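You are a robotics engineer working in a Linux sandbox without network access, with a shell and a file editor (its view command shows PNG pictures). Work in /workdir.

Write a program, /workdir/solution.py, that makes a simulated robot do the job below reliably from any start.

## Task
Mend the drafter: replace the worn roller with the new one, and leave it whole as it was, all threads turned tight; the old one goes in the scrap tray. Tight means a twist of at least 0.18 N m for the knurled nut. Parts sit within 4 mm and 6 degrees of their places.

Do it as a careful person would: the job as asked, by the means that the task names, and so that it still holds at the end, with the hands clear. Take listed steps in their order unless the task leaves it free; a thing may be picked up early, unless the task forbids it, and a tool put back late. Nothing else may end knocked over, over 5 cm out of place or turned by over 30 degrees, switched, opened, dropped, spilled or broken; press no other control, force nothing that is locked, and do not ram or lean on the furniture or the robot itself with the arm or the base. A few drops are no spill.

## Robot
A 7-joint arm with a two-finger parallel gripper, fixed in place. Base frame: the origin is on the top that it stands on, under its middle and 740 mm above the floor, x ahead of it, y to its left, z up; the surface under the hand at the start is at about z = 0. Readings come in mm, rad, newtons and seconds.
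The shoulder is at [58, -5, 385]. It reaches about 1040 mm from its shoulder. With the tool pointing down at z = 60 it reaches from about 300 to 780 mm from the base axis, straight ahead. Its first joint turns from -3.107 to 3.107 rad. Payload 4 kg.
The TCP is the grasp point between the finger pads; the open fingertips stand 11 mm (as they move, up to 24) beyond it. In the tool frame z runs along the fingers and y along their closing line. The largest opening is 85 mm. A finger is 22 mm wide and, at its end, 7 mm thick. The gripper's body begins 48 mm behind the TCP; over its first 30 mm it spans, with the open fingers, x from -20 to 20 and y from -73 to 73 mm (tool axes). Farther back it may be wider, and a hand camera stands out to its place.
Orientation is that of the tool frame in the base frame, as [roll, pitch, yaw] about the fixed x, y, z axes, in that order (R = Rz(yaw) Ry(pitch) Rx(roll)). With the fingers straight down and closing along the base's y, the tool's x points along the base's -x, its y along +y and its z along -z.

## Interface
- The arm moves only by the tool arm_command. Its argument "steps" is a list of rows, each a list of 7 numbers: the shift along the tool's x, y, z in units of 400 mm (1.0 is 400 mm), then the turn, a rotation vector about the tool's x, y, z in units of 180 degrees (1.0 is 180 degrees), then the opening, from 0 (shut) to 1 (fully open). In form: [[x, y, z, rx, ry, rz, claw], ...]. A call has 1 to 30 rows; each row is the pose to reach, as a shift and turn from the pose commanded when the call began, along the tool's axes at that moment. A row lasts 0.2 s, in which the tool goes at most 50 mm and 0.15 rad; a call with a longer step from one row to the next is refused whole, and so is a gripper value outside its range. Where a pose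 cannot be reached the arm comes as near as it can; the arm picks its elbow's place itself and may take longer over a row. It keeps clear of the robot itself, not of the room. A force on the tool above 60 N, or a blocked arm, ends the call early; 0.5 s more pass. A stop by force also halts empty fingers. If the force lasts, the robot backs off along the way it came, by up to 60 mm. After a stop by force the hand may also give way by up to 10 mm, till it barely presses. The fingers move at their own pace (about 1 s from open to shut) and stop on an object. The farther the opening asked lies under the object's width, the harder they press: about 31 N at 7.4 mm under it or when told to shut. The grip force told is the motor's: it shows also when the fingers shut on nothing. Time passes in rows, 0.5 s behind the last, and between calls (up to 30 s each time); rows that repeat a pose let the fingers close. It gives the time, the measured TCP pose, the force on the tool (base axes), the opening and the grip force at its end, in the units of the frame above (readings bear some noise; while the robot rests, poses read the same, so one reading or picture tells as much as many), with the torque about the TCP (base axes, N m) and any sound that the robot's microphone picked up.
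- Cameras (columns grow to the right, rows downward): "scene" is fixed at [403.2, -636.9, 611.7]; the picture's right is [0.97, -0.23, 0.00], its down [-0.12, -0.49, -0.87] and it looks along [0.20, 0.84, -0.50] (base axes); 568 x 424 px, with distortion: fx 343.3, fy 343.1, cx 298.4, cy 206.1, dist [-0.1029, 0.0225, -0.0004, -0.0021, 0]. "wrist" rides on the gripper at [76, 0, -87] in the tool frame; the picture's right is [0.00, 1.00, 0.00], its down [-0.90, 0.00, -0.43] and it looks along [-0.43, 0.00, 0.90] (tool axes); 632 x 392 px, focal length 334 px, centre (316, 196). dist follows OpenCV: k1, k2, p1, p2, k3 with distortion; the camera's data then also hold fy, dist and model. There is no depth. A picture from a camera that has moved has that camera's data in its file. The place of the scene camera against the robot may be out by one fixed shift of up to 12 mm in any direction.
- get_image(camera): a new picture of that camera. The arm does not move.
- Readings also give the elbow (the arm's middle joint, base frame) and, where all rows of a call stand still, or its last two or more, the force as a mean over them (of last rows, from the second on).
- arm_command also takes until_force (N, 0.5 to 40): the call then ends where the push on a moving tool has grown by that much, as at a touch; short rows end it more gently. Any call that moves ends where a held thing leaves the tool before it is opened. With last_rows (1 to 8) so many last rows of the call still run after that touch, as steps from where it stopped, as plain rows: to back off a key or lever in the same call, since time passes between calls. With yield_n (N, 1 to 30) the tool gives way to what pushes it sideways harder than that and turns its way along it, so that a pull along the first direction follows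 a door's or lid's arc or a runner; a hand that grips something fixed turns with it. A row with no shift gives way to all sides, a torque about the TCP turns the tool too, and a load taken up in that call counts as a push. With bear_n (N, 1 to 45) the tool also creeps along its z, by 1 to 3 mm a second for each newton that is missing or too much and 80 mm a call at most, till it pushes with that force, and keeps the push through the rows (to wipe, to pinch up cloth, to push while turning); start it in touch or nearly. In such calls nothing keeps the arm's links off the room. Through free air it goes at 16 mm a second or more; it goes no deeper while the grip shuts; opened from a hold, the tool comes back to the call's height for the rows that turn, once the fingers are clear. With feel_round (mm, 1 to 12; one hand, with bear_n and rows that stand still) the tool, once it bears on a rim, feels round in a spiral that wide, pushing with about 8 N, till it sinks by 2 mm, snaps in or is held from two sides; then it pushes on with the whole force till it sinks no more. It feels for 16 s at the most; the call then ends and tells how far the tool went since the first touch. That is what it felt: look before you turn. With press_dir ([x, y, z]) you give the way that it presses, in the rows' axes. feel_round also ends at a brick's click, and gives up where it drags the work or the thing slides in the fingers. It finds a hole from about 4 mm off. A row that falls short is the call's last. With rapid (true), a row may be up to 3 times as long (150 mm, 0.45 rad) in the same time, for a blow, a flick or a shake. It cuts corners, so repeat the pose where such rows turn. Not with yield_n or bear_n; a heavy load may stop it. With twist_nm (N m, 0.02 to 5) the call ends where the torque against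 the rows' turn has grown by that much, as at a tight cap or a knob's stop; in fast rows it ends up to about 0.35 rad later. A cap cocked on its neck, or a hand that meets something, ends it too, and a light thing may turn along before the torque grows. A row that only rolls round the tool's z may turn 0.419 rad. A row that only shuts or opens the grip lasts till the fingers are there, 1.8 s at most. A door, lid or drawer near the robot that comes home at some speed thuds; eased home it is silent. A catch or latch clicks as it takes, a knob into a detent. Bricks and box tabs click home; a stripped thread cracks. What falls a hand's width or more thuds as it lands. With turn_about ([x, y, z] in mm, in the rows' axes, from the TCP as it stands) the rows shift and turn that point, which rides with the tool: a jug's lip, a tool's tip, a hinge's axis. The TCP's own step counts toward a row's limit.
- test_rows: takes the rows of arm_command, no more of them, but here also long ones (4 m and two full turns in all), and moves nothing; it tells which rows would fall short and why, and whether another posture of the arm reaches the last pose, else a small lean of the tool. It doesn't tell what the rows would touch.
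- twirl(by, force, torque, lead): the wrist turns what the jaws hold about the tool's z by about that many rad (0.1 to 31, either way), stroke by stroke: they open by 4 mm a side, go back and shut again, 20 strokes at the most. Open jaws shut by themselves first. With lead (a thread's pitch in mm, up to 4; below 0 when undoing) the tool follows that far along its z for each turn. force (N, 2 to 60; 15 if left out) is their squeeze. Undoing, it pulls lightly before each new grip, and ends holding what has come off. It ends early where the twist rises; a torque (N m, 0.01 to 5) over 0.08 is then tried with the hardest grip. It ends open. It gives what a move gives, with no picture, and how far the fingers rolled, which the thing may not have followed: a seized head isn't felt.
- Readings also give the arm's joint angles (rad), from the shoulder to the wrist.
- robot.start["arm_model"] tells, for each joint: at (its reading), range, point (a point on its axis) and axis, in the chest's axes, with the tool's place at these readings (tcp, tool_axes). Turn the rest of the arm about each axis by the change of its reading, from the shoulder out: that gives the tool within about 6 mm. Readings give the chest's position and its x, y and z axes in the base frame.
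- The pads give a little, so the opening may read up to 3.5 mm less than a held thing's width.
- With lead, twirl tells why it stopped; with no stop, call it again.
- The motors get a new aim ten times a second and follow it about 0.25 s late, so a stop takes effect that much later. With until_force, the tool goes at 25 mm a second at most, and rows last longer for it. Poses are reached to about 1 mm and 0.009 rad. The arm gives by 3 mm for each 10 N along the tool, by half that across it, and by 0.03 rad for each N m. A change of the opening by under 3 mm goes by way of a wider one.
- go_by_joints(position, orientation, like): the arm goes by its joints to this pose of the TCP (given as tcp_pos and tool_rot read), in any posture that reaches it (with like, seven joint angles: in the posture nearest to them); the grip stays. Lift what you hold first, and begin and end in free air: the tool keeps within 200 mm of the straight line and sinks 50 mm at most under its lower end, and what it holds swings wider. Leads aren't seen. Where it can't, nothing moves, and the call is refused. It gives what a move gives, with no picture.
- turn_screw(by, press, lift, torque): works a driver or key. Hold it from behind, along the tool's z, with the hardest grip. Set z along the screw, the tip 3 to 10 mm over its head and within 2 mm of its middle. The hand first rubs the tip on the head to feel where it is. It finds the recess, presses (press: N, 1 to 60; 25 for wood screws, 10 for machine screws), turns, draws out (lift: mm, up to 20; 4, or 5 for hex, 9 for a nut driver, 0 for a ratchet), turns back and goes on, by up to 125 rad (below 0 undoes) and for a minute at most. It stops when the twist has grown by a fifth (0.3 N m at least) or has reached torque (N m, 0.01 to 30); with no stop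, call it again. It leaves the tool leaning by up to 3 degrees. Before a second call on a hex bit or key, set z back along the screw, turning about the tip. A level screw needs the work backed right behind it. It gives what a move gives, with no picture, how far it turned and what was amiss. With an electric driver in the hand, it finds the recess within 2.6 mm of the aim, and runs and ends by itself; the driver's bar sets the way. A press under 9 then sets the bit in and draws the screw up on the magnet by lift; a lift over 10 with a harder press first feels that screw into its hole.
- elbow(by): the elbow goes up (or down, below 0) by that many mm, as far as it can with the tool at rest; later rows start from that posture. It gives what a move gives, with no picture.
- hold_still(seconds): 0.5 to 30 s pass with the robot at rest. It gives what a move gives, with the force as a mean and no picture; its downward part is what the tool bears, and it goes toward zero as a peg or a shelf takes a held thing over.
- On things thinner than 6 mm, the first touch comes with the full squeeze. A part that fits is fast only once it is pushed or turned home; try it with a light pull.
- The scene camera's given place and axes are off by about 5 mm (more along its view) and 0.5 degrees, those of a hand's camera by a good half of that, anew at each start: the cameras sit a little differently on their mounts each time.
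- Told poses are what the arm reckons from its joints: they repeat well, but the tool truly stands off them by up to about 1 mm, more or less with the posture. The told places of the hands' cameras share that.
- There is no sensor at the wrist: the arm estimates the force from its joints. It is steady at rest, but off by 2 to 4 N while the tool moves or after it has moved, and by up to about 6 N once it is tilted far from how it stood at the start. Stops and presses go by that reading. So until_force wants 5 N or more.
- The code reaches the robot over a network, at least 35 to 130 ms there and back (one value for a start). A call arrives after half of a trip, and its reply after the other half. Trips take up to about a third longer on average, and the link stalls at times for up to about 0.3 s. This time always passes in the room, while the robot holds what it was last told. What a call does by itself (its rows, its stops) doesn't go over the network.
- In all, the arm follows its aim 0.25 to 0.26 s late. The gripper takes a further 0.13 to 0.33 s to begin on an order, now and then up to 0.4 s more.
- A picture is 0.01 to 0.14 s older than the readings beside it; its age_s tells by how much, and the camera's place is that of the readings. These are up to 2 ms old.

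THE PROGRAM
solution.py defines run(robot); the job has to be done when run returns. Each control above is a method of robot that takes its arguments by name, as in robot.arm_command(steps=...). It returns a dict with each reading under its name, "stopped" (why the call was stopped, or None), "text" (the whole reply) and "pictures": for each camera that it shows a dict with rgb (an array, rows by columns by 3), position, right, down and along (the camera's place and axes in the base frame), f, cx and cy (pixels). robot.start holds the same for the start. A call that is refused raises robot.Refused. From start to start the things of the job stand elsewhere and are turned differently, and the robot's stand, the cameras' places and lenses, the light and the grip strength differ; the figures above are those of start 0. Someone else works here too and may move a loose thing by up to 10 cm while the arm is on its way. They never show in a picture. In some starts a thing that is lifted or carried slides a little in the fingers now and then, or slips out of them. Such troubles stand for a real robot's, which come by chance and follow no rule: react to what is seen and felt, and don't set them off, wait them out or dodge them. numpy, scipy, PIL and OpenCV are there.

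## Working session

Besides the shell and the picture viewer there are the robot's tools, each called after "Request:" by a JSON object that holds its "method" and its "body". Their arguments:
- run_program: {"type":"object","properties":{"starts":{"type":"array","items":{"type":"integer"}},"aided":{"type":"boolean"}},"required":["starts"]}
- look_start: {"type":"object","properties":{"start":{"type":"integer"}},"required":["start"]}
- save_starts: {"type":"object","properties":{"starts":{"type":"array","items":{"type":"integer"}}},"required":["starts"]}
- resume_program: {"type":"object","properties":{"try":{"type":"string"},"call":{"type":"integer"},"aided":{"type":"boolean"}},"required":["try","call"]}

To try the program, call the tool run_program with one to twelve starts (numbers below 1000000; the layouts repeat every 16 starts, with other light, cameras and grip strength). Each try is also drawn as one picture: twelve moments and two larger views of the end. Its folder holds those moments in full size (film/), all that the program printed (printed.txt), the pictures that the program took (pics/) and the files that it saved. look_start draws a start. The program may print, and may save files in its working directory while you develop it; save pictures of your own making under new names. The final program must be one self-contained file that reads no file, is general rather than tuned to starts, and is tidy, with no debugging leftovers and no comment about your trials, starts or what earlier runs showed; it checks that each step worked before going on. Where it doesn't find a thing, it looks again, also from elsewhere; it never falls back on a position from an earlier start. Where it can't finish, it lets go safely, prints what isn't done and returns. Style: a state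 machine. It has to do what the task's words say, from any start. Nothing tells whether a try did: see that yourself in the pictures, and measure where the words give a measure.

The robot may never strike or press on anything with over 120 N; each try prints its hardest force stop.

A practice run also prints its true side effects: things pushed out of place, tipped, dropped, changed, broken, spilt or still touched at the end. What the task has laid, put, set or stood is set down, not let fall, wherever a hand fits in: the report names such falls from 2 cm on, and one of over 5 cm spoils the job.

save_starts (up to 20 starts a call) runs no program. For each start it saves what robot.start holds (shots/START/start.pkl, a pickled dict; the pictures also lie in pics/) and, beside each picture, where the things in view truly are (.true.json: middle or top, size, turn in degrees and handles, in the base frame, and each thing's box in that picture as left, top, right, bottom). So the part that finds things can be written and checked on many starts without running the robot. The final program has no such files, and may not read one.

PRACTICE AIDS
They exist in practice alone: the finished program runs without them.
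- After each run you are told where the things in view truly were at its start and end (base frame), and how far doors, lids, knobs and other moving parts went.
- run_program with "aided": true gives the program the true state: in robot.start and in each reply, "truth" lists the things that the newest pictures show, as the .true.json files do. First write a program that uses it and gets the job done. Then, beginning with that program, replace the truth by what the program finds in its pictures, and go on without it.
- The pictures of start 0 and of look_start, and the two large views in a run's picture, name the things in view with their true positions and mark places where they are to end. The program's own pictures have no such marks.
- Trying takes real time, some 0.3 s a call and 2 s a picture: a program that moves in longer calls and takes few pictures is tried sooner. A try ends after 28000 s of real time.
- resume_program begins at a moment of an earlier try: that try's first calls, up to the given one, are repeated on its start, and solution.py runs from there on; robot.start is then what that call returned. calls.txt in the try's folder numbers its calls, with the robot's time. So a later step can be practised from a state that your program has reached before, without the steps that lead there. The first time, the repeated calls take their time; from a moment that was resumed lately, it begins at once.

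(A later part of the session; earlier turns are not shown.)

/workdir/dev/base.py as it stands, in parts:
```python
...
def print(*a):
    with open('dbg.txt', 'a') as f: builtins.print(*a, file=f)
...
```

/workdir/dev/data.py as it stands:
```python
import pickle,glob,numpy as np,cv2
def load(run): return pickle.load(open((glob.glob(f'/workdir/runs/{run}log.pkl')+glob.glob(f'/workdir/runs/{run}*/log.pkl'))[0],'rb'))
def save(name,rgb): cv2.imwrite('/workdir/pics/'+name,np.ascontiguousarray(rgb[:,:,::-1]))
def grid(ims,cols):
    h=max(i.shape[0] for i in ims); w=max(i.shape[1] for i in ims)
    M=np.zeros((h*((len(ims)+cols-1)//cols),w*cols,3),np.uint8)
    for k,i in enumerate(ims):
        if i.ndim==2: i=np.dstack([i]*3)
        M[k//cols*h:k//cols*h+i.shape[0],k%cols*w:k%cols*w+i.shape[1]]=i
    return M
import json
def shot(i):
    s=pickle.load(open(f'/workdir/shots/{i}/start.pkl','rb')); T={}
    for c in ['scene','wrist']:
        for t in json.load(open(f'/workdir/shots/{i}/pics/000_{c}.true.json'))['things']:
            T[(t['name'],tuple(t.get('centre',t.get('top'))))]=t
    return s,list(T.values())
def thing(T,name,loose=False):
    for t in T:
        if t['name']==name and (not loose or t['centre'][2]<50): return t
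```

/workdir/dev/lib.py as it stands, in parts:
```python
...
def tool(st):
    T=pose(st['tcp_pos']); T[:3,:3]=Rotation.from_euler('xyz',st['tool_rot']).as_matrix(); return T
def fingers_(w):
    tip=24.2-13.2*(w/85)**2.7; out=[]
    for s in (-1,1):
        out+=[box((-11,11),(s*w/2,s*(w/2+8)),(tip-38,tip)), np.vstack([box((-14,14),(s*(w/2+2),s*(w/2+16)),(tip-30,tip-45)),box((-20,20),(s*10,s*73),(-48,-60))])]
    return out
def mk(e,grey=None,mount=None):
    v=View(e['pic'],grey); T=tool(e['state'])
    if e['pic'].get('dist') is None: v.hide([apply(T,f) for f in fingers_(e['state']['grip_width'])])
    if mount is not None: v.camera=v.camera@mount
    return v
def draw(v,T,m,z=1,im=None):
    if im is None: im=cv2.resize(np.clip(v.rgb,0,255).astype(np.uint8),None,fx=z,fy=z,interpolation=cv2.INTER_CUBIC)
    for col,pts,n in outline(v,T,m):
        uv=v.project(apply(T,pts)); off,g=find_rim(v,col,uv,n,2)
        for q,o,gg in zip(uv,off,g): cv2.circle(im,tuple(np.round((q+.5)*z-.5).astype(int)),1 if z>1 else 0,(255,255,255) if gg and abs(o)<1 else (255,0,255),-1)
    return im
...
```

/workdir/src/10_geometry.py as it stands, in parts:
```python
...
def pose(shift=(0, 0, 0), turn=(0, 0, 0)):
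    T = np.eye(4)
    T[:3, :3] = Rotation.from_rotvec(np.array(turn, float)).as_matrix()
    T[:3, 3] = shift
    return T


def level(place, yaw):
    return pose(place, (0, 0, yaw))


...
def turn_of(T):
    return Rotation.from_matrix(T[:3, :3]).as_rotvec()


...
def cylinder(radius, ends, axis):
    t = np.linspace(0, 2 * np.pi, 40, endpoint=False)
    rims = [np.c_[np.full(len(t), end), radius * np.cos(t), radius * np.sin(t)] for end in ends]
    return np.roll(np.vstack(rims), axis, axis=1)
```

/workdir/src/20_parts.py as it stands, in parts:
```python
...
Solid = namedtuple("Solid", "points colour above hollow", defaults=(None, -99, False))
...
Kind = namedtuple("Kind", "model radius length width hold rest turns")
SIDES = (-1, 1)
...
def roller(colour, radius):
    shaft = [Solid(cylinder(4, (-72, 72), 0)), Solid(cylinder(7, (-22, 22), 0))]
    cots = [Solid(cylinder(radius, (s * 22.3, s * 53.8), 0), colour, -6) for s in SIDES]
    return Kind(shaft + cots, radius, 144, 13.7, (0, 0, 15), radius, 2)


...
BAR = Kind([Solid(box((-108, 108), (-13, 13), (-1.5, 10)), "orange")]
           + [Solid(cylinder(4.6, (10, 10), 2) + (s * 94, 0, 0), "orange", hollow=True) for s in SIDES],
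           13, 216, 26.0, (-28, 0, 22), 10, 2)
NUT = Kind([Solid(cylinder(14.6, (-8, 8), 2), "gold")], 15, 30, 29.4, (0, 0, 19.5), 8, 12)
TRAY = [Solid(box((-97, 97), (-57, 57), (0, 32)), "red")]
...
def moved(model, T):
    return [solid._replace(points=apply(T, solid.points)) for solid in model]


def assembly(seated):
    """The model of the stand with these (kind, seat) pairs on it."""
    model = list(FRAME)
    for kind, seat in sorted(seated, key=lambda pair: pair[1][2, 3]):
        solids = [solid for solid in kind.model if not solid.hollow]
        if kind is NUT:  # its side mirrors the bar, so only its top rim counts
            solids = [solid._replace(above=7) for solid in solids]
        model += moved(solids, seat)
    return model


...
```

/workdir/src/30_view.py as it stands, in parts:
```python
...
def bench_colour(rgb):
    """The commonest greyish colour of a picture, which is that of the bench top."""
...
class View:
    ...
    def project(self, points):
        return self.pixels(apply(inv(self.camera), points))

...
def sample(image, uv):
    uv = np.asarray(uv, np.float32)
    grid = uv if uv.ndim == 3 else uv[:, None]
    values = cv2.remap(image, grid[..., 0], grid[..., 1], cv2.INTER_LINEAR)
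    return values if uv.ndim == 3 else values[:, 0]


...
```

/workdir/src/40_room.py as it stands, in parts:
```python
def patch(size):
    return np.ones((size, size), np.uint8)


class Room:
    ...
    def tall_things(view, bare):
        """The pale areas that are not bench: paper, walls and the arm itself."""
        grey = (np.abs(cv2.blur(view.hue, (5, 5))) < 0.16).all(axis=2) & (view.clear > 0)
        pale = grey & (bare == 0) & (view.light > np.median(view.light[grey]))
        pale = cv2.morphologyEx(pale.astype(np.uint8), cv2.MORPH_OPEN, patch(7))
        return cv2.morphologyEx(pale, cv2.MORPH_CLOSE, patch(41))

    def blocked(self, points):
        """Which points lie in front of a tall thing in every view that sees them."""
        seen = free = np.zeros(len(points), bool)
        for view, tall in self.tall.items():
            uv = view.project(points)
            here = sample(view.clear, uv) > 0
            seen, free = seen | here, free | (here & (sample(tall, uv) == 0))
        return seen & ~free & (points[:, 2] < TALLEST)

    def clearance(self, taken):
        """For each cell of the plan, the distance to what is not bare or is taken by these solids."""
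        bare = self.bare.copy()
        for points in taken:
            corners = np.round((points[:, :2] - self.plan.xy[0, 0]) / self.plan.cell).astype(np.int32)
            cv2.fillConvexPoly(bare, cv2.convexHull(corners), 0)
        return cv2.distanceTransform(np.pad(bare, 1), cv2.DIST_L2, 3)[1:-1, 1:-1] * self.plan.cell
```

View /workdir/pics/m_room.png

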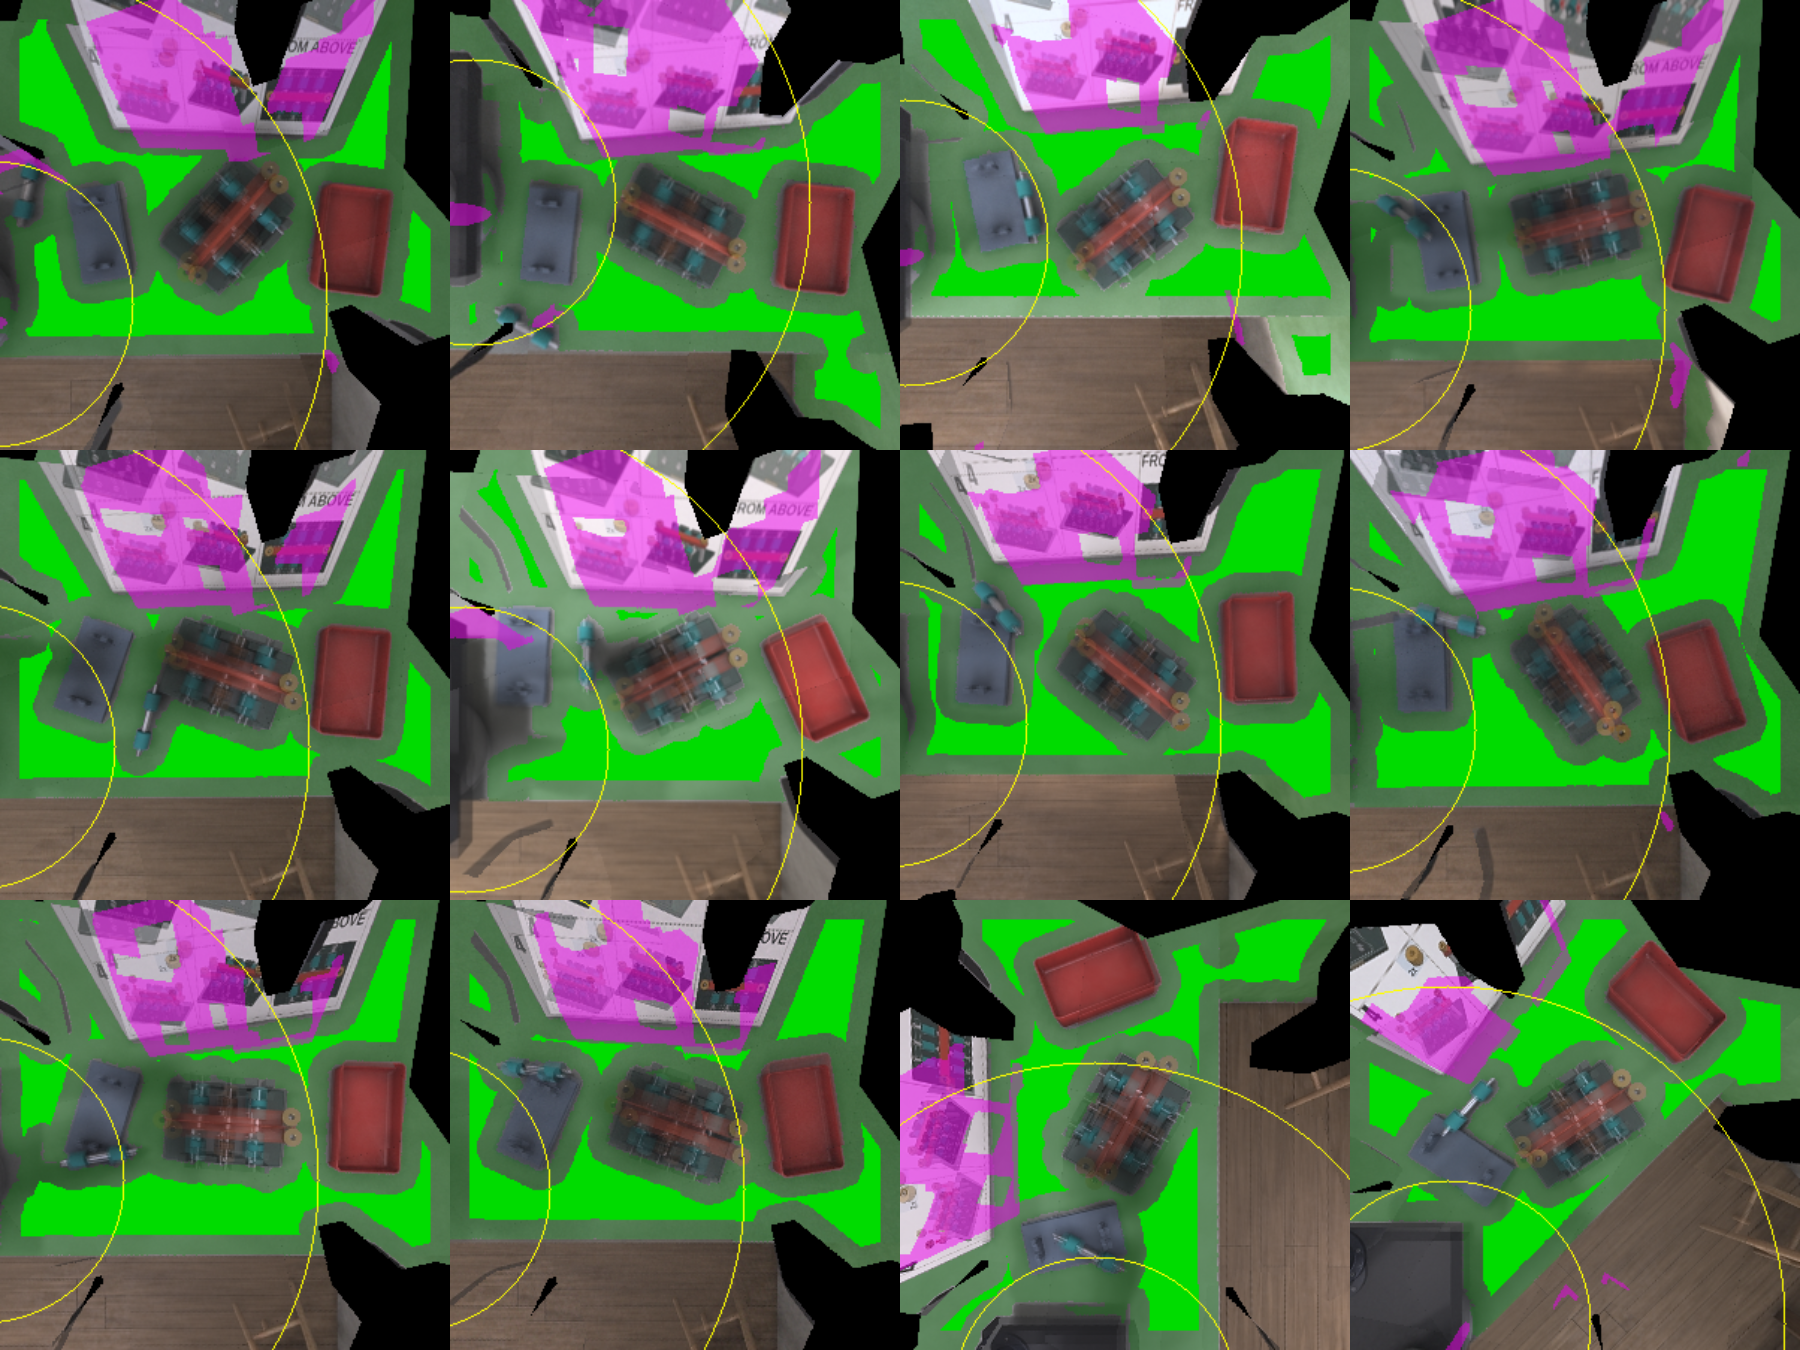

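```bash
cd /workdir && python3 - <<'E'
s=open('src/40_room.py').read()
a=s.index("        pale = cv2.morphologyEx(pale.astype"); b=s.index("    def clearance")
s=s[:a]+'''        pale = cv2.morphologyEx(pale.astype(np.uint8), cv2.MORPH_OPEN, patch(7))
        pale = cv2.morphologyEx(pale, cv2.MORPH_CLOSE, patch(21))
        for shape in cv2.findContours(pale, cv2.RETR_EXTERNAL, cv2.CHAIN_APPROX_SIMPLE)[0]:
            cv2.fillConvexPoly(pale, cv2.convexHull(shape), int(cv2.contourArea(shape) > 1500))
        return pale

    def blocked(self, points):
        """Which points may lie in a tall thing: no view sees past them or the ground below."""
        both = np.vstack([points, points * (1, 1, 0)])
        seen = free = np.zeros(len(both), bool)
        for view, tall in self.tall.items():
            uv = view.project(both)
            here = sample(view.clear, uv) > 0
            seen, free = seen | here, free | (here & (sample(tall, uv) == 0))
        return seen[len(points):] & ~free.reshape(2, -1).any(axis=0) & (points[:, 2] < TALLEST)

'''+s[b:]
open('src/40_room.py','w').write(s)
E
cat > dev/t_cal.py <<'E'
from lib import *
MS=(3,3,3,.006,.006,.006)
M=assembly([(WORN_ROLLER if i==1 else NEW_ROLLER,s) for i,s in enumerate(ROLLER_SEATS)]+[(BAR,BAR_SEAT)]+[(NUT,s) for s in NUT_SEATS])
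for r in sorted(glob.glob('/workdir/runs/013_*')):
    L=load(r.split('/')[-1]+'/'); TT=sum([e['truth'] for e in L],[]); st=thing(TT,'drafter stand'); G=level([*st['centre'][:2],0],np.radians(st['yaw']))
    grey=bench_colour(np.vstack([e['pic']['rgb'] for e in L[:3]]))
    V=[mk(e,grey) if e['tag']!='scene' else None for e in L]
    o=r.split('_')[-1]; ref=None
    for S in ([0,1,2,4,5,6,7,8,9],[0,1,2,8,9],[0,1,2,4,6],[0,1,2]):
        t=time.time()
        f=Fit([V[i] for i in S],M,G,(5,5,1,.003,.003,.05),12,MS); out=[]
        for i in (8,9):
            v=mk(L[i],grey,f.mount); g=Fit([v],M,f.T,(2,2,.5,.002,.002,.01),6)
            out+=list((inv(tool(L[i]['state']))@g.T@NUT_SEATS[1])[:3,3])
        out=np.array(out)
        if ref is None: ref=out; o+=f' q{f.quality:.2f} {g.quality:.2f} z{f.T[2,3]:.1f} d{f.T[:2,3]-G[:2,3]} near-all {(g.T@NUT_SEATS[1]-f.T@NUT_SEATS[1])[:3,3]} t{time.time()-t:.1f}'
        else: o+=f' | {(out-ref)[:3]}'
    print(o)
E
python3 dev/t_cal.py
```

```text
start0 q0.74 0.70 z0.4 d[ 1.01 -1.53] near-all [ 0.13 -0.05  0.2 ] t0.7 | [-0.04  0.02 -0.02] | [ 0.24 -0.05  0.07] | [-0.24  0.75 -0.34]
start1 q0.72 0.69 z-0.0 d[ 0.68 -2.68] near-all [-0.17  0.15 -0.27] t0.6 | [-0.03  0.02  0.02] | [-0.14  0.13 -0.05] | [-0.46 -0.36  0.14]
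start14 q0.79 0.70 z-0.5 d[-0.23  0.86] near-all [-0.1  -0.17 -0.05] t0.6 | [-0.01 -0.05  0.07] | [-0.01 -0.03 -0.11] | [-0.88  1.25 -0.23]
start20 q0.73 0.72 z-0.2 d[-0.02 -0.61] near-all [-0.03 -0.11  0.02] t0.8 | [-0.09  0.    0.14] | [-0.06 -0.04  0.03] | [-0.21 -0.18  0.08]
start22 q0.74 0.69 z0.4 d[0.53 1.41] near-all [-0.19  0.01  0.  ] t0.6 | [ 0.05 -0.06  0.29] | [-0.13 -0.01  0.04] | [-0.13  0.11 -0.13]
start23 q0.73 0.71 z-0.2 d[-2.24  0.33] near-all [ 0.06  0.01 -0.2 ] t0.6 | [-0.03  0.03  0.01] | [-0.32 -0.2  -0.07] | [-0.42  0.08 -0.59]
start25 q0.80 0.86 z-0.2 d[ 0.67 -2.16] near-all [-0.05  0.04 -0.08] t0.6 | [ 0.   -0.07 -0.  ] | [-0.04  0.18  0.01] | [-0.66 -0.06 -0.18]
start27 q0.74 0.71 z-0.3 d[0.52 0.25] near-all [-0.05 -0.06 -0.23] t0.6 | [ 0.04 -0.06  0.15] | [ 0.06  0.22 -0.01] | [-0.3   0.54  0.24]
start28 q0.71 0.70 z-0.1 d[-0.78 -0.55] near-all [ 0.27  0.94 -0.16] t0.5 | [ 0.64  0.21 -0.5 ] | [ 0.22 -0.35 -0.43] | [-0.37 -0.1  -0.93]
start31 q0.75 0.71 z-0.4 d[1.29 0.09] near-all [0.11 0.16 0.04] t0.6 | [ 0.2  -0.02 -0.05] | [ 0.22  0.15 -0.29] | [-0.93 -0.9  -0.23]
start5 q0.80 0.75 z0.6 d[ 1.99 -0.14] near-all [-0.18 -0.03 -0.34] t0.6 | [-0.02  0.1   0.27] | [-0.06  0.13  0.18] | [-0.11  0.3  -0.34]
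start8 q0.82 0.75 z-0.1 d[ 0.83 -0.76] near-all [-0.   -0.06 -0.  ] t0.5 | [0.04 0.03 0.02] | [ 0.08 -0.05 -0.12] | [-0.98  0.23 -0.3 ]
```

```bash
cd /workdir && cat > dev/t_tags.py <<'E'
from lib import *
for r in sorted(glob.glob('/workdir/runs/0*')):
    if '013' in r or not glob.glob(r+'/log.pkl'): continue
    L=load(r.split('/')[-1]+'/'); print(r.split('/')[-1],[(i,e['tag'],round(e['state']['tcp_pos'][2]),round(e['state']['grip_width'])) for i,e in enumerate(L) if e['tag']][:30] if '007_start2' in r or '007' not in r else '')
E
python3 dev/t_tags.py
```

```text
002_start0 [(0, 'a', 208, 85), (1, 'b', 170, 85), (2, 'c', 169, 85), (3, 'd', 168, 85), (4, 'e', 223, 85), (5, 'e', 265, 85), (6, 'e', 263, 85)]
003_start0 []
004_start0 []
005_start0 []
006_start0 [(2, 'armhole', 156, 85), (3, 'armhole', 158, 85), (4, 'pre', 170, 42), (5, 'pre', 102, 42), (6, 'held', 102, 26), (7, 'held', 130, 26), (8, 'held', 170, 26), (9, 'held', 44, 26), (10, 'set', 32, 46), (12, 'open', 191, 85), (13, 'pre', 171, 32)]
007_start10 
007_start13 
007_start2 [(0, 'survey', 390, 85), (1, 'survey', 390, 85), (2, 'cal', 223, 85), (3, 'cal', 223, 85), (4, 'cal', 223, 85), (5, 'cal', 223, 85), (6, 'prenut', 170, 41), (7, 'atnut', 117, 41)]
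007_start3 
008_start0 [(0, 'pre', 120, 28), (1, 'at', 76, 28), (2, 'held', 76, 14), (4, 'held', 160, 14), (5, 'held', 160, 14), (6, 'held', 62, 14), (7, 'set', 32, 30), (9, 'open', 144, 85), (10, 'open', 143, 85), (11, 'slot', 128, 85), (12, 'slot', 128, 85), (13, 'roller', 173, 85), (14, 'roller', 104, 45), (15, 'at', 29, 45), (16, 'held', 29, 14), (18, 'held', 165, 14), (19, 'held', 110, 14)]
009_start0 [(1, 'arm', 170, 45), (2, 'arm', 32, 45), (3, 'armheld', 32, 26), (5, 'armheld', 170, 26), (14, 'nut', 149, 50), (15, 'nut', 26, 50), (16, 'nutheld', 150, 30), (17, 'nutheld', 150, 30)]
010_start0 []
```

```bash
cd /workdir && cat > dev/t_held.py <<'E'
from lib import *
MS=(3,3,3,.006,.006,.006)
M=assembly([(WORN_ROLLER if i==1 else NEW_ROLLER,s) for i,s in enumerate(ROLLER_SEATS)]+[(BAR,BAR_SEAT)]+[(NUT,s) for s in NUT_SEATS])
def calib(run,S):
    L=load(run); TT=sum([e['truth'] for e in L],[]); st=thing(TT,'drafter stand'); G=level([*st['centre'][:2],0],np.radians(st['yaw']))
    grey=bench_colour(np.vstack([e['pic']['rgb'] for e in L[:2]]))
    f=Fit([mk(L[i],grey) for i in S],M,G,(5,5,1,.003,.003,.05),12,MS); return grey,f.mount
DOWN=pose(turn=(0,np.pi,0))
grey,mount=calib('013_start0/',[0,1,2,4,5,6,7,8,9])
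ims=[]
def test(e,kind,grey,mount,sp=(4,.5,4,.01,.05,.01),show=True):
    v=mk(e,grey,mount); T=tool(e['state']); G=T@inv(pose(kind.hold)@DOWN)
    f=Fit([v],kind.model,G,sp,24); d=inv(G)@f.T
    tr=[t for t in e['truth'] if 'centre' in t and np.linalg.norm(np.array(t['centre'])-f.T[:3,3])<8 and t['name']!='drafter stand']
    print(e['tag'],f'q{f.quality:.2f}',d[:3,3],np.degrees(turn_of(d)),[(inv(G)@[*t['centre'],1])[:3] for t in tr])
    if show: ims.append(draw(v,f.T,kind.model,1)[:,150:482])
L=load('006')
for i in (5,6,7,8,9): test(L[i],BAR,grey,mount,show=i in(5,8))
L=load('008')
for i in (1,2,4,5,6): test(L[i],WORN_ROLLER,grey,mount,show=i in(1,4,6))
for i in (15,16,18,19): test(L[i],NEW_ROLLER,grey,mount,show=i in(16,19))
L=load('009')
for i in (2,3,5): test(L[i],BAR,grey,mount,show=i==5)
for i in (15,16,17): test(L[i],NUT,grey,mount,(4,.5,4,.01,.02,1e-6),show=i in(15,17))
for r in ('007_start2','007_start3','007_start10','007_start13'):
    g,m=calib(r+'/',range(8)); L=load(r+'/')
    for e in L[7:]: test(e,NUT,g,m,(4,.5,4,.01,.02,1e-6),show=e is L[-1])
save('m_held.png',grid(ims,5))
E
python3 dev/t_held.py
```

```text
pre q0.52 [0.   1.32 0.44] [-0.25  0.31  0.14] []
held q0.41 [-0.    1.23 -1.1 ] [-0.23  0.92  0.03] []
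held q0.44 [-0.    1.19 -1.02] [-0.23  1.06  0.01] []
held q0.45 [ 0.    1.25 -1.41] [-0.24  0.91  0.  ] []
held q0.40 [ 0.    0.94 -0.47] [-0.18  0.35  0.06] []
at q0.35 [-1.55  0.43  2.36] [ 0.01 -0.33  0.35] [array([ 0.12, -0.44,  0.9 ])]
held q0.32 [-1.74  0.26  2.18] [ 0.   -0.04 -0.01] [array([ 0.13, -0.27,  0.7 ])]
held q0.38 [-1.73  0.3   2.44] [ 0.    0.28 -0.19] [array([-0.3 , -0.39,  0.5 ])]
held q0.16 [-1.27 -0.28 -0.01] [0.   1.58 0.45] [array([0.07, 0.7 , 0.3 ])]
held q0.00 [-2.71  0.52  1.86] [-0.    0.39 -0.12] [array([ 0.16,  1.27, -1.6 ])]
at q0.93 [ 0.98 -0.2   0.84] [0.01 0.53 0.2 ] [array([ 0.9 , -0.65,  0.3 ])]
held q0.83 [1.2  0.84 0.11] [ 0.    0.65 -0.11] [array([ 0.87,  0.37, -0.01])]
held q0.82 [-1.34  0.07  0.83] [0.   1.14 0.11] [array([ 1.03,  0.18, -0.6 ])]
held q0.80 [-1.73  0.33  0.88] [0.01 0.96 0.06] [array([ 0.68,  0.68, -0.7 ])]
arm q0.99 [-1.62  1.73 -0.21] [-0.33  0.29 -0.09] [array([-0.98,  0.46,  0.25])]
armheld q0.96 [-1.9   1.26 -0.05] [-0.23  0.37  0.03] [array([-1.24, -0.29,  0.19])]
armheld q0.92 [-1.29  0.96 -0.24] [-0.14  0.69  0.19] [array([-1.48,  0.16, -0.25])]
nut q0.46 [ 7.97  2.21 -6.31] [ 0.06 -0.17 -0.  ] []
nutheld q0.74 [ 7.39  0.83 -5.72] [ 0.06  0.08 -0.  ] []
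nutheld q0.79 [ 7.    0.87 -5.68] [0.08 0.16 0.  ] []
atnut q0.54 [ 1.55  0.68 -1.02] [-0.02 -0.04  0.  ] [array([0.27, 0.08, 0.6 ])]
None q0.63 [ 5.21  0.37 -6.94] [0.04 0.16 0.  ] []
None q0.18 [-6.84 -0.18 -4.34] [-0.02  0.01 -0.  ] []
atnut q0.56 [ 6.92 -0.45 -4.5 ] [-0.04  0.22 -0.  ] []
None q0.71 [ 8.2  -0.44 -4.83] [-0.03  0.4   0.  ] []
None q0.77 [ 8.07 -0.39 -5.21] [-0.02  0.19 -0.  ] []
atnut q0.66 [ 8.08  0.31 -5.76] [ 0.02  0.47 -0.  ] []
None q0.83 [ 8.09  1.   -6.85] [ 0.05  0.28 -0.  ] []
None q0.17 [-4.22 -0.24 -1.39] [-0.02  0.04 -0.  ] []
atnut q0.59 [ 5.75 -0.17 -6.9 ] [-0.04  0.22  0.  ] []
None q0.73 [ 5.1  -0.46 -6.67] [-0.03  0.28 -0.  ] []
None q0.83 [ 5.17 -0.38 -6.65] [-0.03  0.33 -0.  ] []
```

View /workdir/pics/m_held.png

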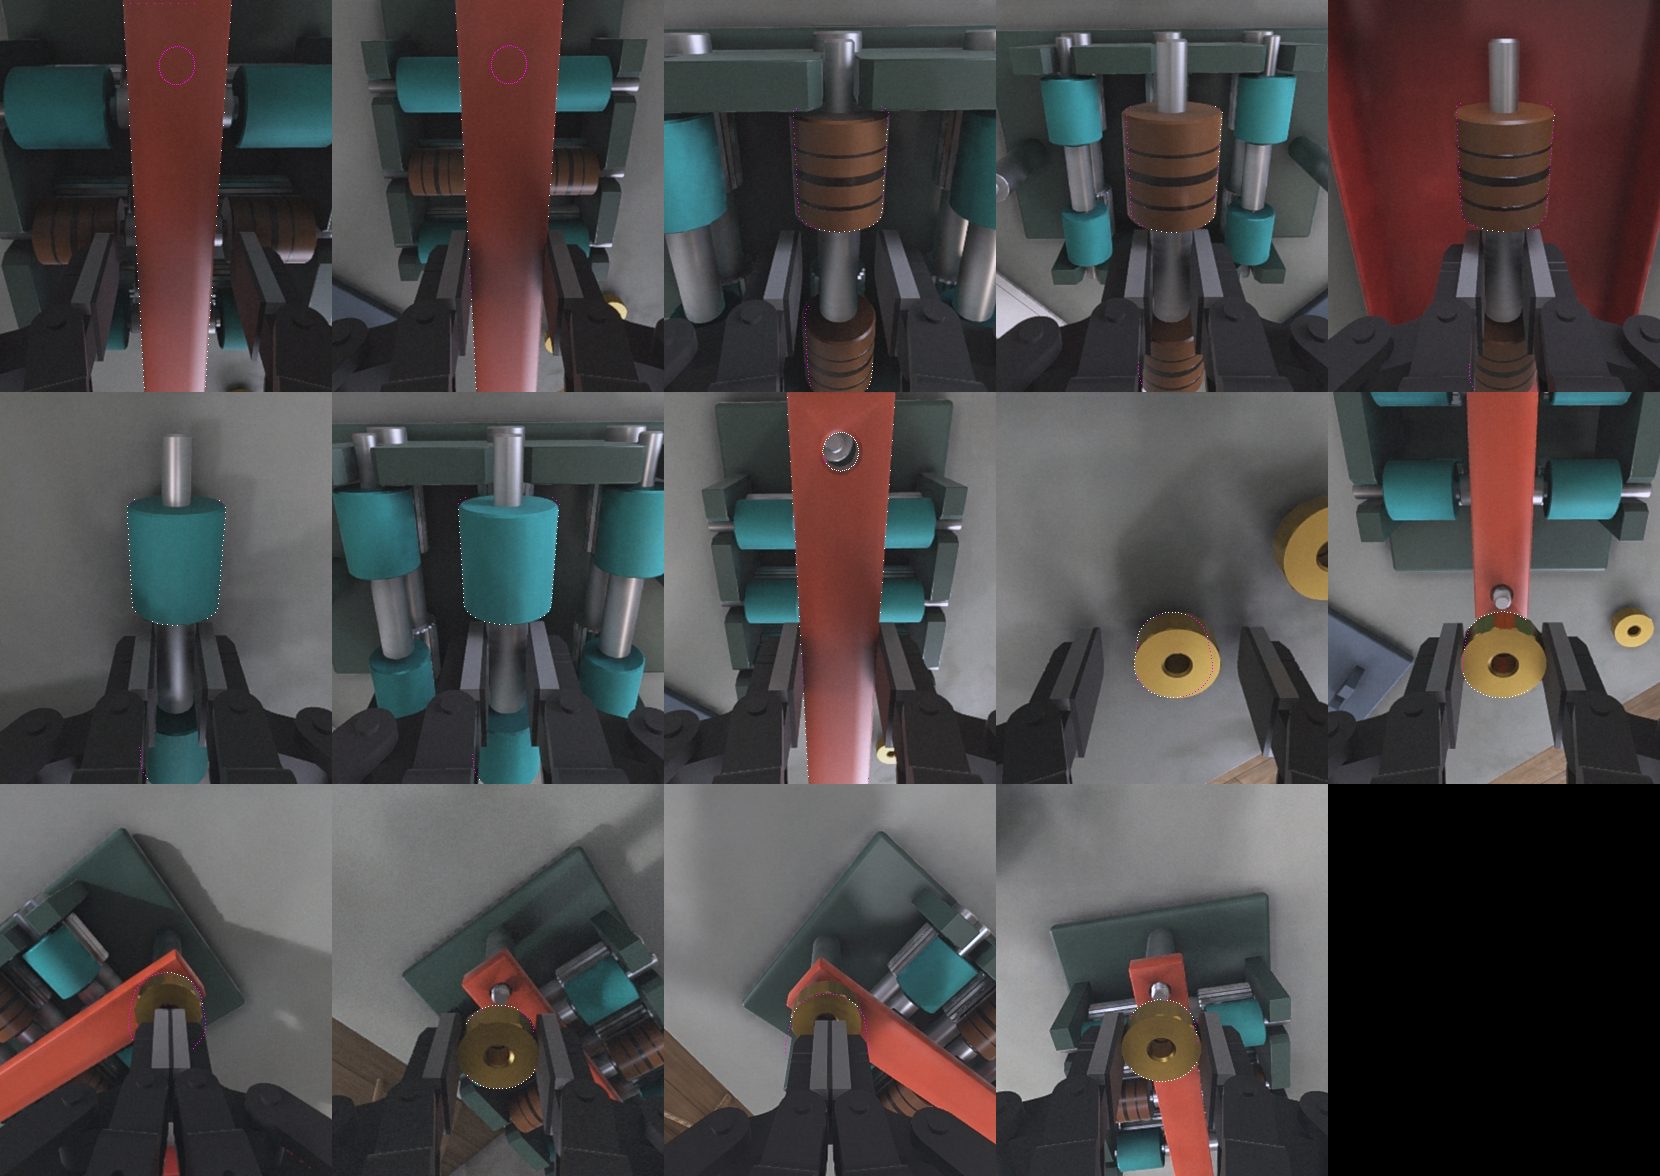

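```bash
cd /workdir && python3 - <<'E'
s=open('src/20_parts.py').read()
s=s.replace("colour, -6) for s in SIDES]","colour) for s in SIDES]")
s=s.replace('''NUT = Kind([Solid(cylinder(14.6, (-8, 8), 2), "gold")], 15, 30, 29.4, (0, 0, 19.5), 8, 12)''',
'''NUT = Kind([Solid(cylinder(15, (-8, 8), 2)), Solid(cylinder(14.5, (8, 8), 2), "gold"),
            Solid(cylinder(4.4, (8, 8), 2), "gold", hollow=True)],
           15, 30, 29.4, (0, 0, 19.5), 8, 12)''')
s=s.replace('''        if kind is NUT:  # its side mirrors the bar, so only its top rim counts
            solids = [solid._replace(above=7) for solid in solids]
        model += moved(solids, seat)''','''        model += [solid._replace(above=-6) for solid in moved(solids, seat)]''')
open('src/20_parts.py','w').write(s)
s=open('dev/lib.py').read()
s=s.replace("box((-14,14),(s*(w/2+2),s*(w/2+16)),(tip-30,tip-45))","box((-18,18),(s*(w/2),s*(w/2+18)),(tip-32,tip-45))")
open('dev/lib.py','w').write(s)
s=open('dev/t_held.py').read()
s=s.replace("for i in (5,6,7,8,9): test(L[i],BAR,grey,mount,show=i in(5,8))","")
s=s.replace("for e in L[7:]: test(e,NUT,g,m,(4,.5,4,.01,.02,1e-6),show=e is L[-1])","for e in L[7:]:\n        if e['state']['grip_width']>20: test(e,NUT,g,m,(4,.5,4,.01,.02,1e-6),show=e is L[-1] or (e is L[7] and r[-1] in '20'))")
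s=s.replace("draw(v,f.T,kind.model,1)[:,150:482]","draw(v,f.T,kind.model,1)[:,150:482] if kind is not NUT else draw(v,f.T,kind.model,2)[340:732,470:802]")
open('dev/t_held.py','w').write(s)
E
python3 dev/t_held.py; python3 dev/t_cal.py | cut -c1-120
```

```text
at q0.24 [ 4.41  1.03 -2.24] [-0.   -6.51 -0.9 ] [array([ 0.12, -0.44,  0.9 ])]
held q0.29 [ 3.86  1.08 -1.83] [ 0.   -6.28 -0.81] [array([ 0.13, -0.27,  0.7 ])]
held q0.40 [-1.7   0.3   1.99] [ 0.01  0.79 -0.21] [array([-0.3 , -0.39,  0.5 ])]
held q0.17 [-1.38 -0.36  0.71] [-0.    0.81  0.39] [array([0.07, 0.7 , 0.3 ])]
held q0.21 [-1.42  0.23 -0.43] [ 0.    0.97 -0.09] [array([ 0.16,  1.27, -1.6 ])]
at q0.78 [ 1.1  -0.2   0.73] [0.02 0.45 0.19] [array([ 0.9 , -0.65,  0.3 ])]
held q0.80 [1.28 0.86 0.11] [ 0.01  0.52 -0.1 ] [array([ 0.87,  0.37, -0.01])]
held q0.79 [-1.   -0.02  2.28] [ 0.02 -1.56 -0.05] [array([ 1.03,  0.18, -0.6 ])]
held q0.78 [-1.37  0.21  2.31] [ 0.02 -1.74 -0.15] [array([ 0.68,  0.68, -0.7 ])]
arm q0.99 [-1.64  1.72 -0.31] [-0.33  0.36 -0.1 ] [array([-0.98,  0.46,  0.25])]
armheld q0.96 [-1.91  1.25 -0.02] [-0.24  0.35  0.02] [array([-1.24, -0.29,  0.19])]
armheld q0.93 [-1.38  0.9  -0.85] [-0.13  1.07  0.15] [array([-1.48,  0.16, -0.25])]
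nut q0.73 [-0.72  2.98  3.07] [-0.13  0.18 -0.  ] [array([-0.55,  1.36,  2.01])]
nutheld q0.62 [0.19 1.2  1.65] [-0.02 -0.6  -0.  ] [array([-0.14, -0.29,  1.7 ])]
nutheld q0.67 [-1.23  1.24  2.74] [-0.35 -0.53 -0.  ] [array([-0.37, -0.48,  1.3 ])]
atnut q0.71 [-0.09  0.64  0.71] [ 0.01 -1.32 -0.  ] [array([0.27, 0.08, 0.6 ])]
None q0.62 [-2.38  0.68  1.23] [-0.12 -0.8   0.  ] [array([-0.48, -0.12, -0.5 ])]
atnut q0.59 [-0.05 -0.76  2.4 ] [ 0.11 -1.22 -0.  ] [array([ 0.71, -0.09,  1.2 ])]
None q0.54 [-1.3  -0.44  4.87] [ 0.15 -0.31 -0.  ] [array([-0.02,  0.41,  0.9 ])]
None q0.48 [-1.29 -0.71  4.5 ] [ 0.15 -0.68  0.  ] [array([ 0.78, -0.24,  1.2 ])]
atnut q0.62 [1.06 0.2  1.06] [ 0.04 -0.62 -0.  ] [array([0.04, 0.01, 0.4 ])]
None q0.60 [-2.18  1.03  3.24] [-0.09 -0.63 -0.  ] [array([-0.67,  0.17,  0.  ])]
atnut q0.74 [-2.31 -0.64  1.47] [ 0.19 -1.56 -0.  ] [array([ 0.11, -0.26,  0.6 ])]
None q0.56 [-3.65 -0.71  2.62] [ 0.11 -0.81 -0.  ] [array([-0.  , -0.01,  0.4 ])]
None q0.60 [-3.77 -0.6   2.86] [ 0.14 -0.82 -0.  ] [array([-0.36,  0.14,  0.6 ])]
start0 q0.75 0.71 z0.4 d[ 1.02 -1.53] near-all [ 0.18 -0.06  0.34] t0.8 | [-0.06  0.04  0.01] | [ 0.28 -0.05  0.04] | [-
start1 q0.73 0.67 z-0.0 d[ 0.67 -2.72] near-all [-0.16  0.11 -0.17] t0.6 | [-0.06 -0.01  0.11] | [-0.14  0.03  0.03] | [
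start14 q0.79 0.71 z-0.4 d[-0.24  0.87] near-all [-0.02 -0.16  0.08] t0.7 | [ 0.02 -0.01  0.13] | [ 0.08 -0.03 -0.12] | 
start20 q0.74 0.67 z-0.2 d[ 0.   -0.65] near-all [ 0.01 -0.18  0.14] t0.6 | [-0.1   0.01  0.19] | [-0.06 -0.03  0.04] | 
start22 q0.74 0.67 z0.4 d[0.56 1.43] near-all [-0.12 -0.    0.09] t0.6 | [ 0.04 -0.06  0.31] | [-0.18 -0.03  0.1 ] | [-0
start23 q0.73 0.66 z-0.2 d[-2.29  0.36] near-all [ 0.1  -0.03 -0.16] t0.6 | [-0.03  0.08  0.01] | [-0.25 -0.15 -0.13] | 
start25 q0.81 0.81 z-0.2 d[ 0.7  -2.16] near-all [-0.02 -0.03  0.03] t0.6 | [-0.02 -0.06  0.  ] | [-0.04  0.2  -0.01] | 
start27 q0.75 0.73 z-0.3 d[0.51 0.24] near-all [-0.03 -0.04 -0.18] t0.6 | [ 0.04 -0.03  0.16] | [0.06 0.24 0.02] | [-0.4
start28 q0.72 0.64 z-0.1 d[-0.77 -0.5 ] near-all [0.34 1.09 0.01] t0.6 | [ 0.8   0.18 -0.56] | [ 0.17 -0.34 -0.25] | [-0
start31 q0.76 0.67 z-0.4 d[1.29 0.04] near-all [0.15 0.06 0.17] t0.6 | [ 0.16 -0.01 -0.04] | [ 0.18  0.16 -0.29] | [-0.9
start5 q0.80 0.73 z0.6 d[ 1.99 -0.1 ] near-all [-0.08 -0.04 -0.19] t0.6 | [-0.06  0.07  0.25] | [-0.08  0.12  0.25] | [-
start8 q0.83 0.73 z-0.1 d[ 0.88 -0.75] near-all [ 0.07 -0.1   0.15] t0.6 | [-0.    0.04  0.09] | [ 0.03 -0.05  0.02] | [
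```

View /workdir/pics/m_held.png

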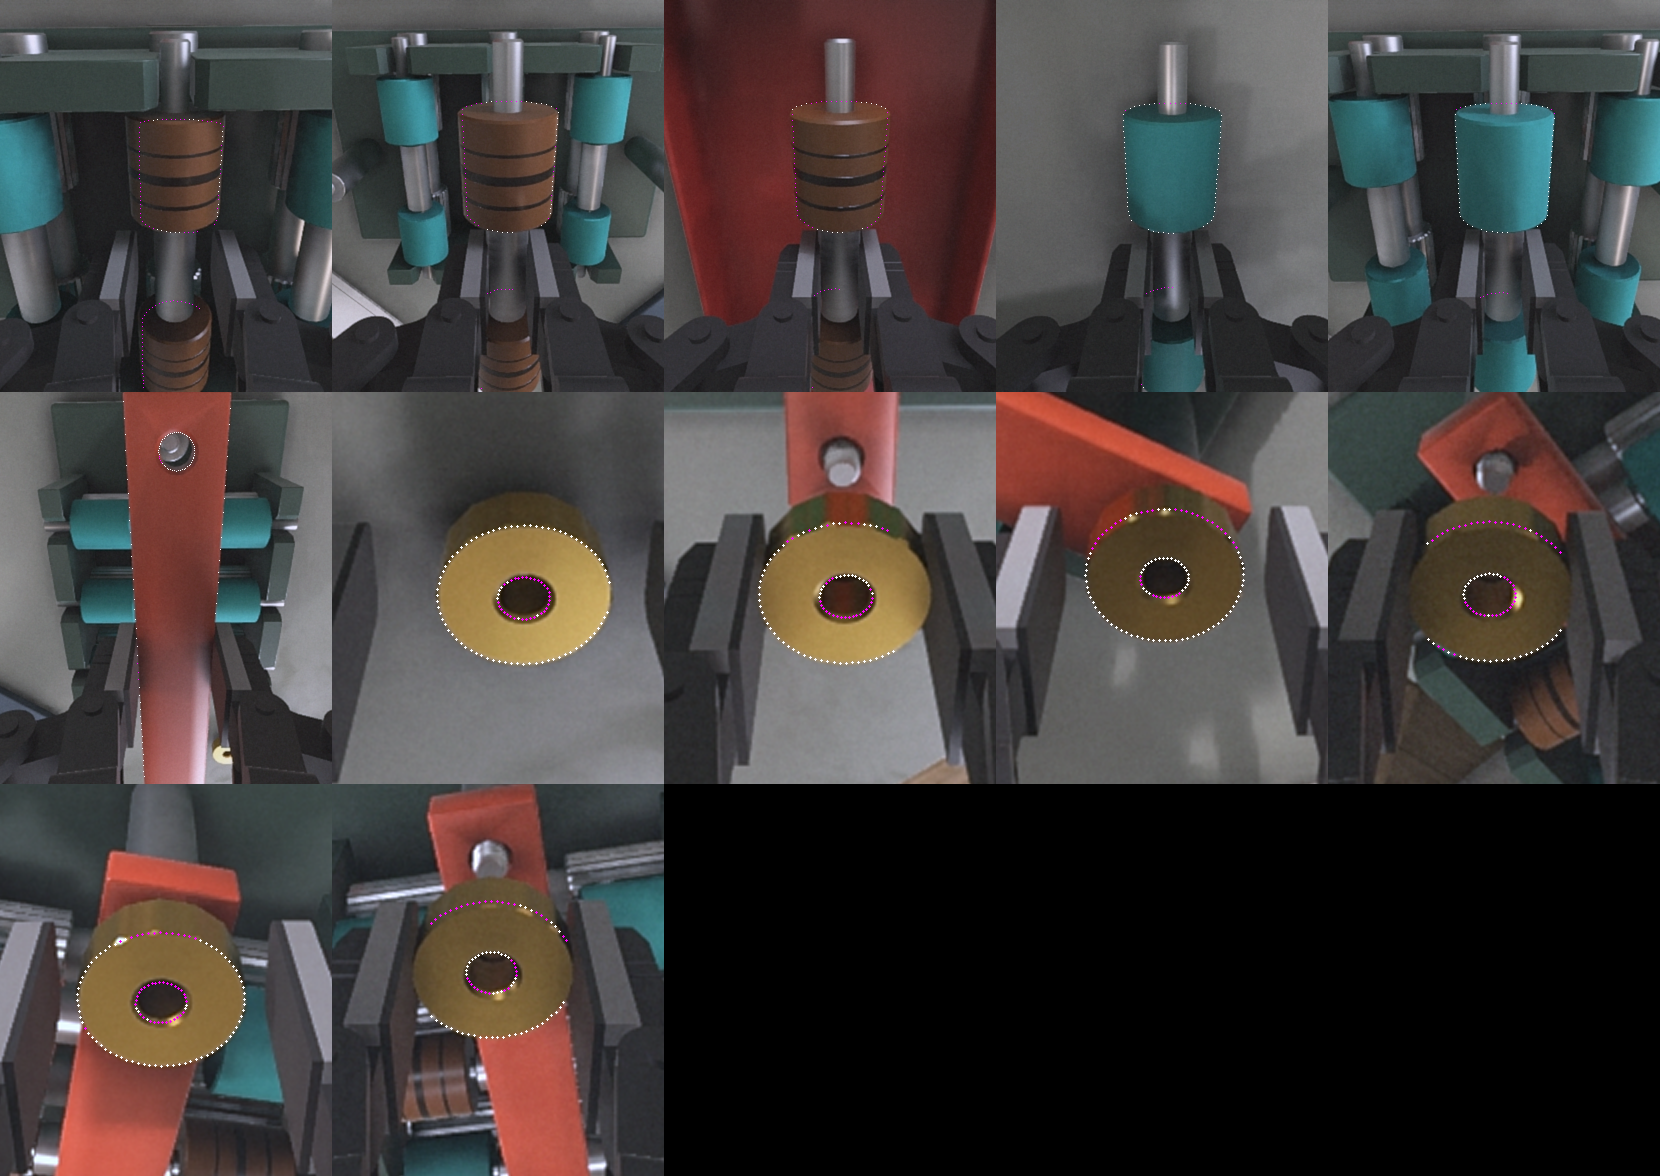

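```bash
cd /workdir && df -h . | tail -1 && ls runs/013_start0 runs/013_start0/pics | head -40 && head -5 runs/010_start0/calls.txt | cut -c1-200 && grep -h -i "twirl" -A1 runs/010_start0/dbg.txt runs/009_start0/dbg.txt runs/007_start2/dbg.txt runs/007_start13/dbg.txt | cut -c1-330 | head -30
```

```text
/dev/vda        252G  1.9G   80G   3% /
runs/013_start0:
calls.txt
dbg.txt
film
film.png
log.pkl
pics
printed.txt
solution.py

runs/013_start0/pics:
000_scene.json
000_scene.png
000_wrist.json
000_wrist.png
003_wrist.json
003_wrist.png
006_wrist.json
006_wrist.png
008_wrist.json
008_wrist.png
009_scene.json
009_scene.png
015_wrist.json
015_wrist.png
019_wrist.json
019_wrist.png
023_wrist.json
023_wrist.png
026_wrist.json
026_wrist.png
029_wrist.json
029_wrist.png
033_wrist.json
033_wrist.png
1 7.7 s go_by_joints
2 10.3 s arm_command
3 11.9 s arm_command
4 12.8 s arm_command
5 14.6 s arm_command
twirl{'by': 31, 'force': 20, 'lead': 1.25, 'torque': 0.35} 758.2 [468.9, 89.2, 117.1] [ 0.011 -0.009] 2.757 F [-0.5, -0.7, 1.1] M -0.02 w 44.0 0.0 q7 -2.84  
     {'mean force': [-0.48, -0.69, 1.07], 'fingers rolled': 16.93, 'strokes': 6}
--
twirl{'by': 31, 'force': 20, 'lead': 1.25, 'torque': 0.35} 818.8 [469.0, 89.0, 114.8] [0.    0.006] 2.756 F [0.2, 0.3, 1.0] M 0.07 w 44.0 0.0 q7 -2.833  
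     {'mean force': [0.2, 0.22, 0.86], 'fingers rolled': 12.566, 'strokes': 5}
--
twirl{'by': 31, 'force': 20, 'lead': 1.25, 'torque': 0.35} 845.7 [468.7, 88.9, 114.4] [-0.004  0.007] -2.404 F [-1.2, 0.0, 0.6] M 0.0 w 44.0 0.0 q7 -1.906 the twist at the wrist rose to the torque asked for 
     {'mean force': [-1.11, 0.08, 0.63], 'fingers rolled': 2.496, 'strokes': 3}grep: runs/007_start2/dbg.txt: No such file or directory
grep: runs/007_start13/dbg.txt: No such file or directory
```

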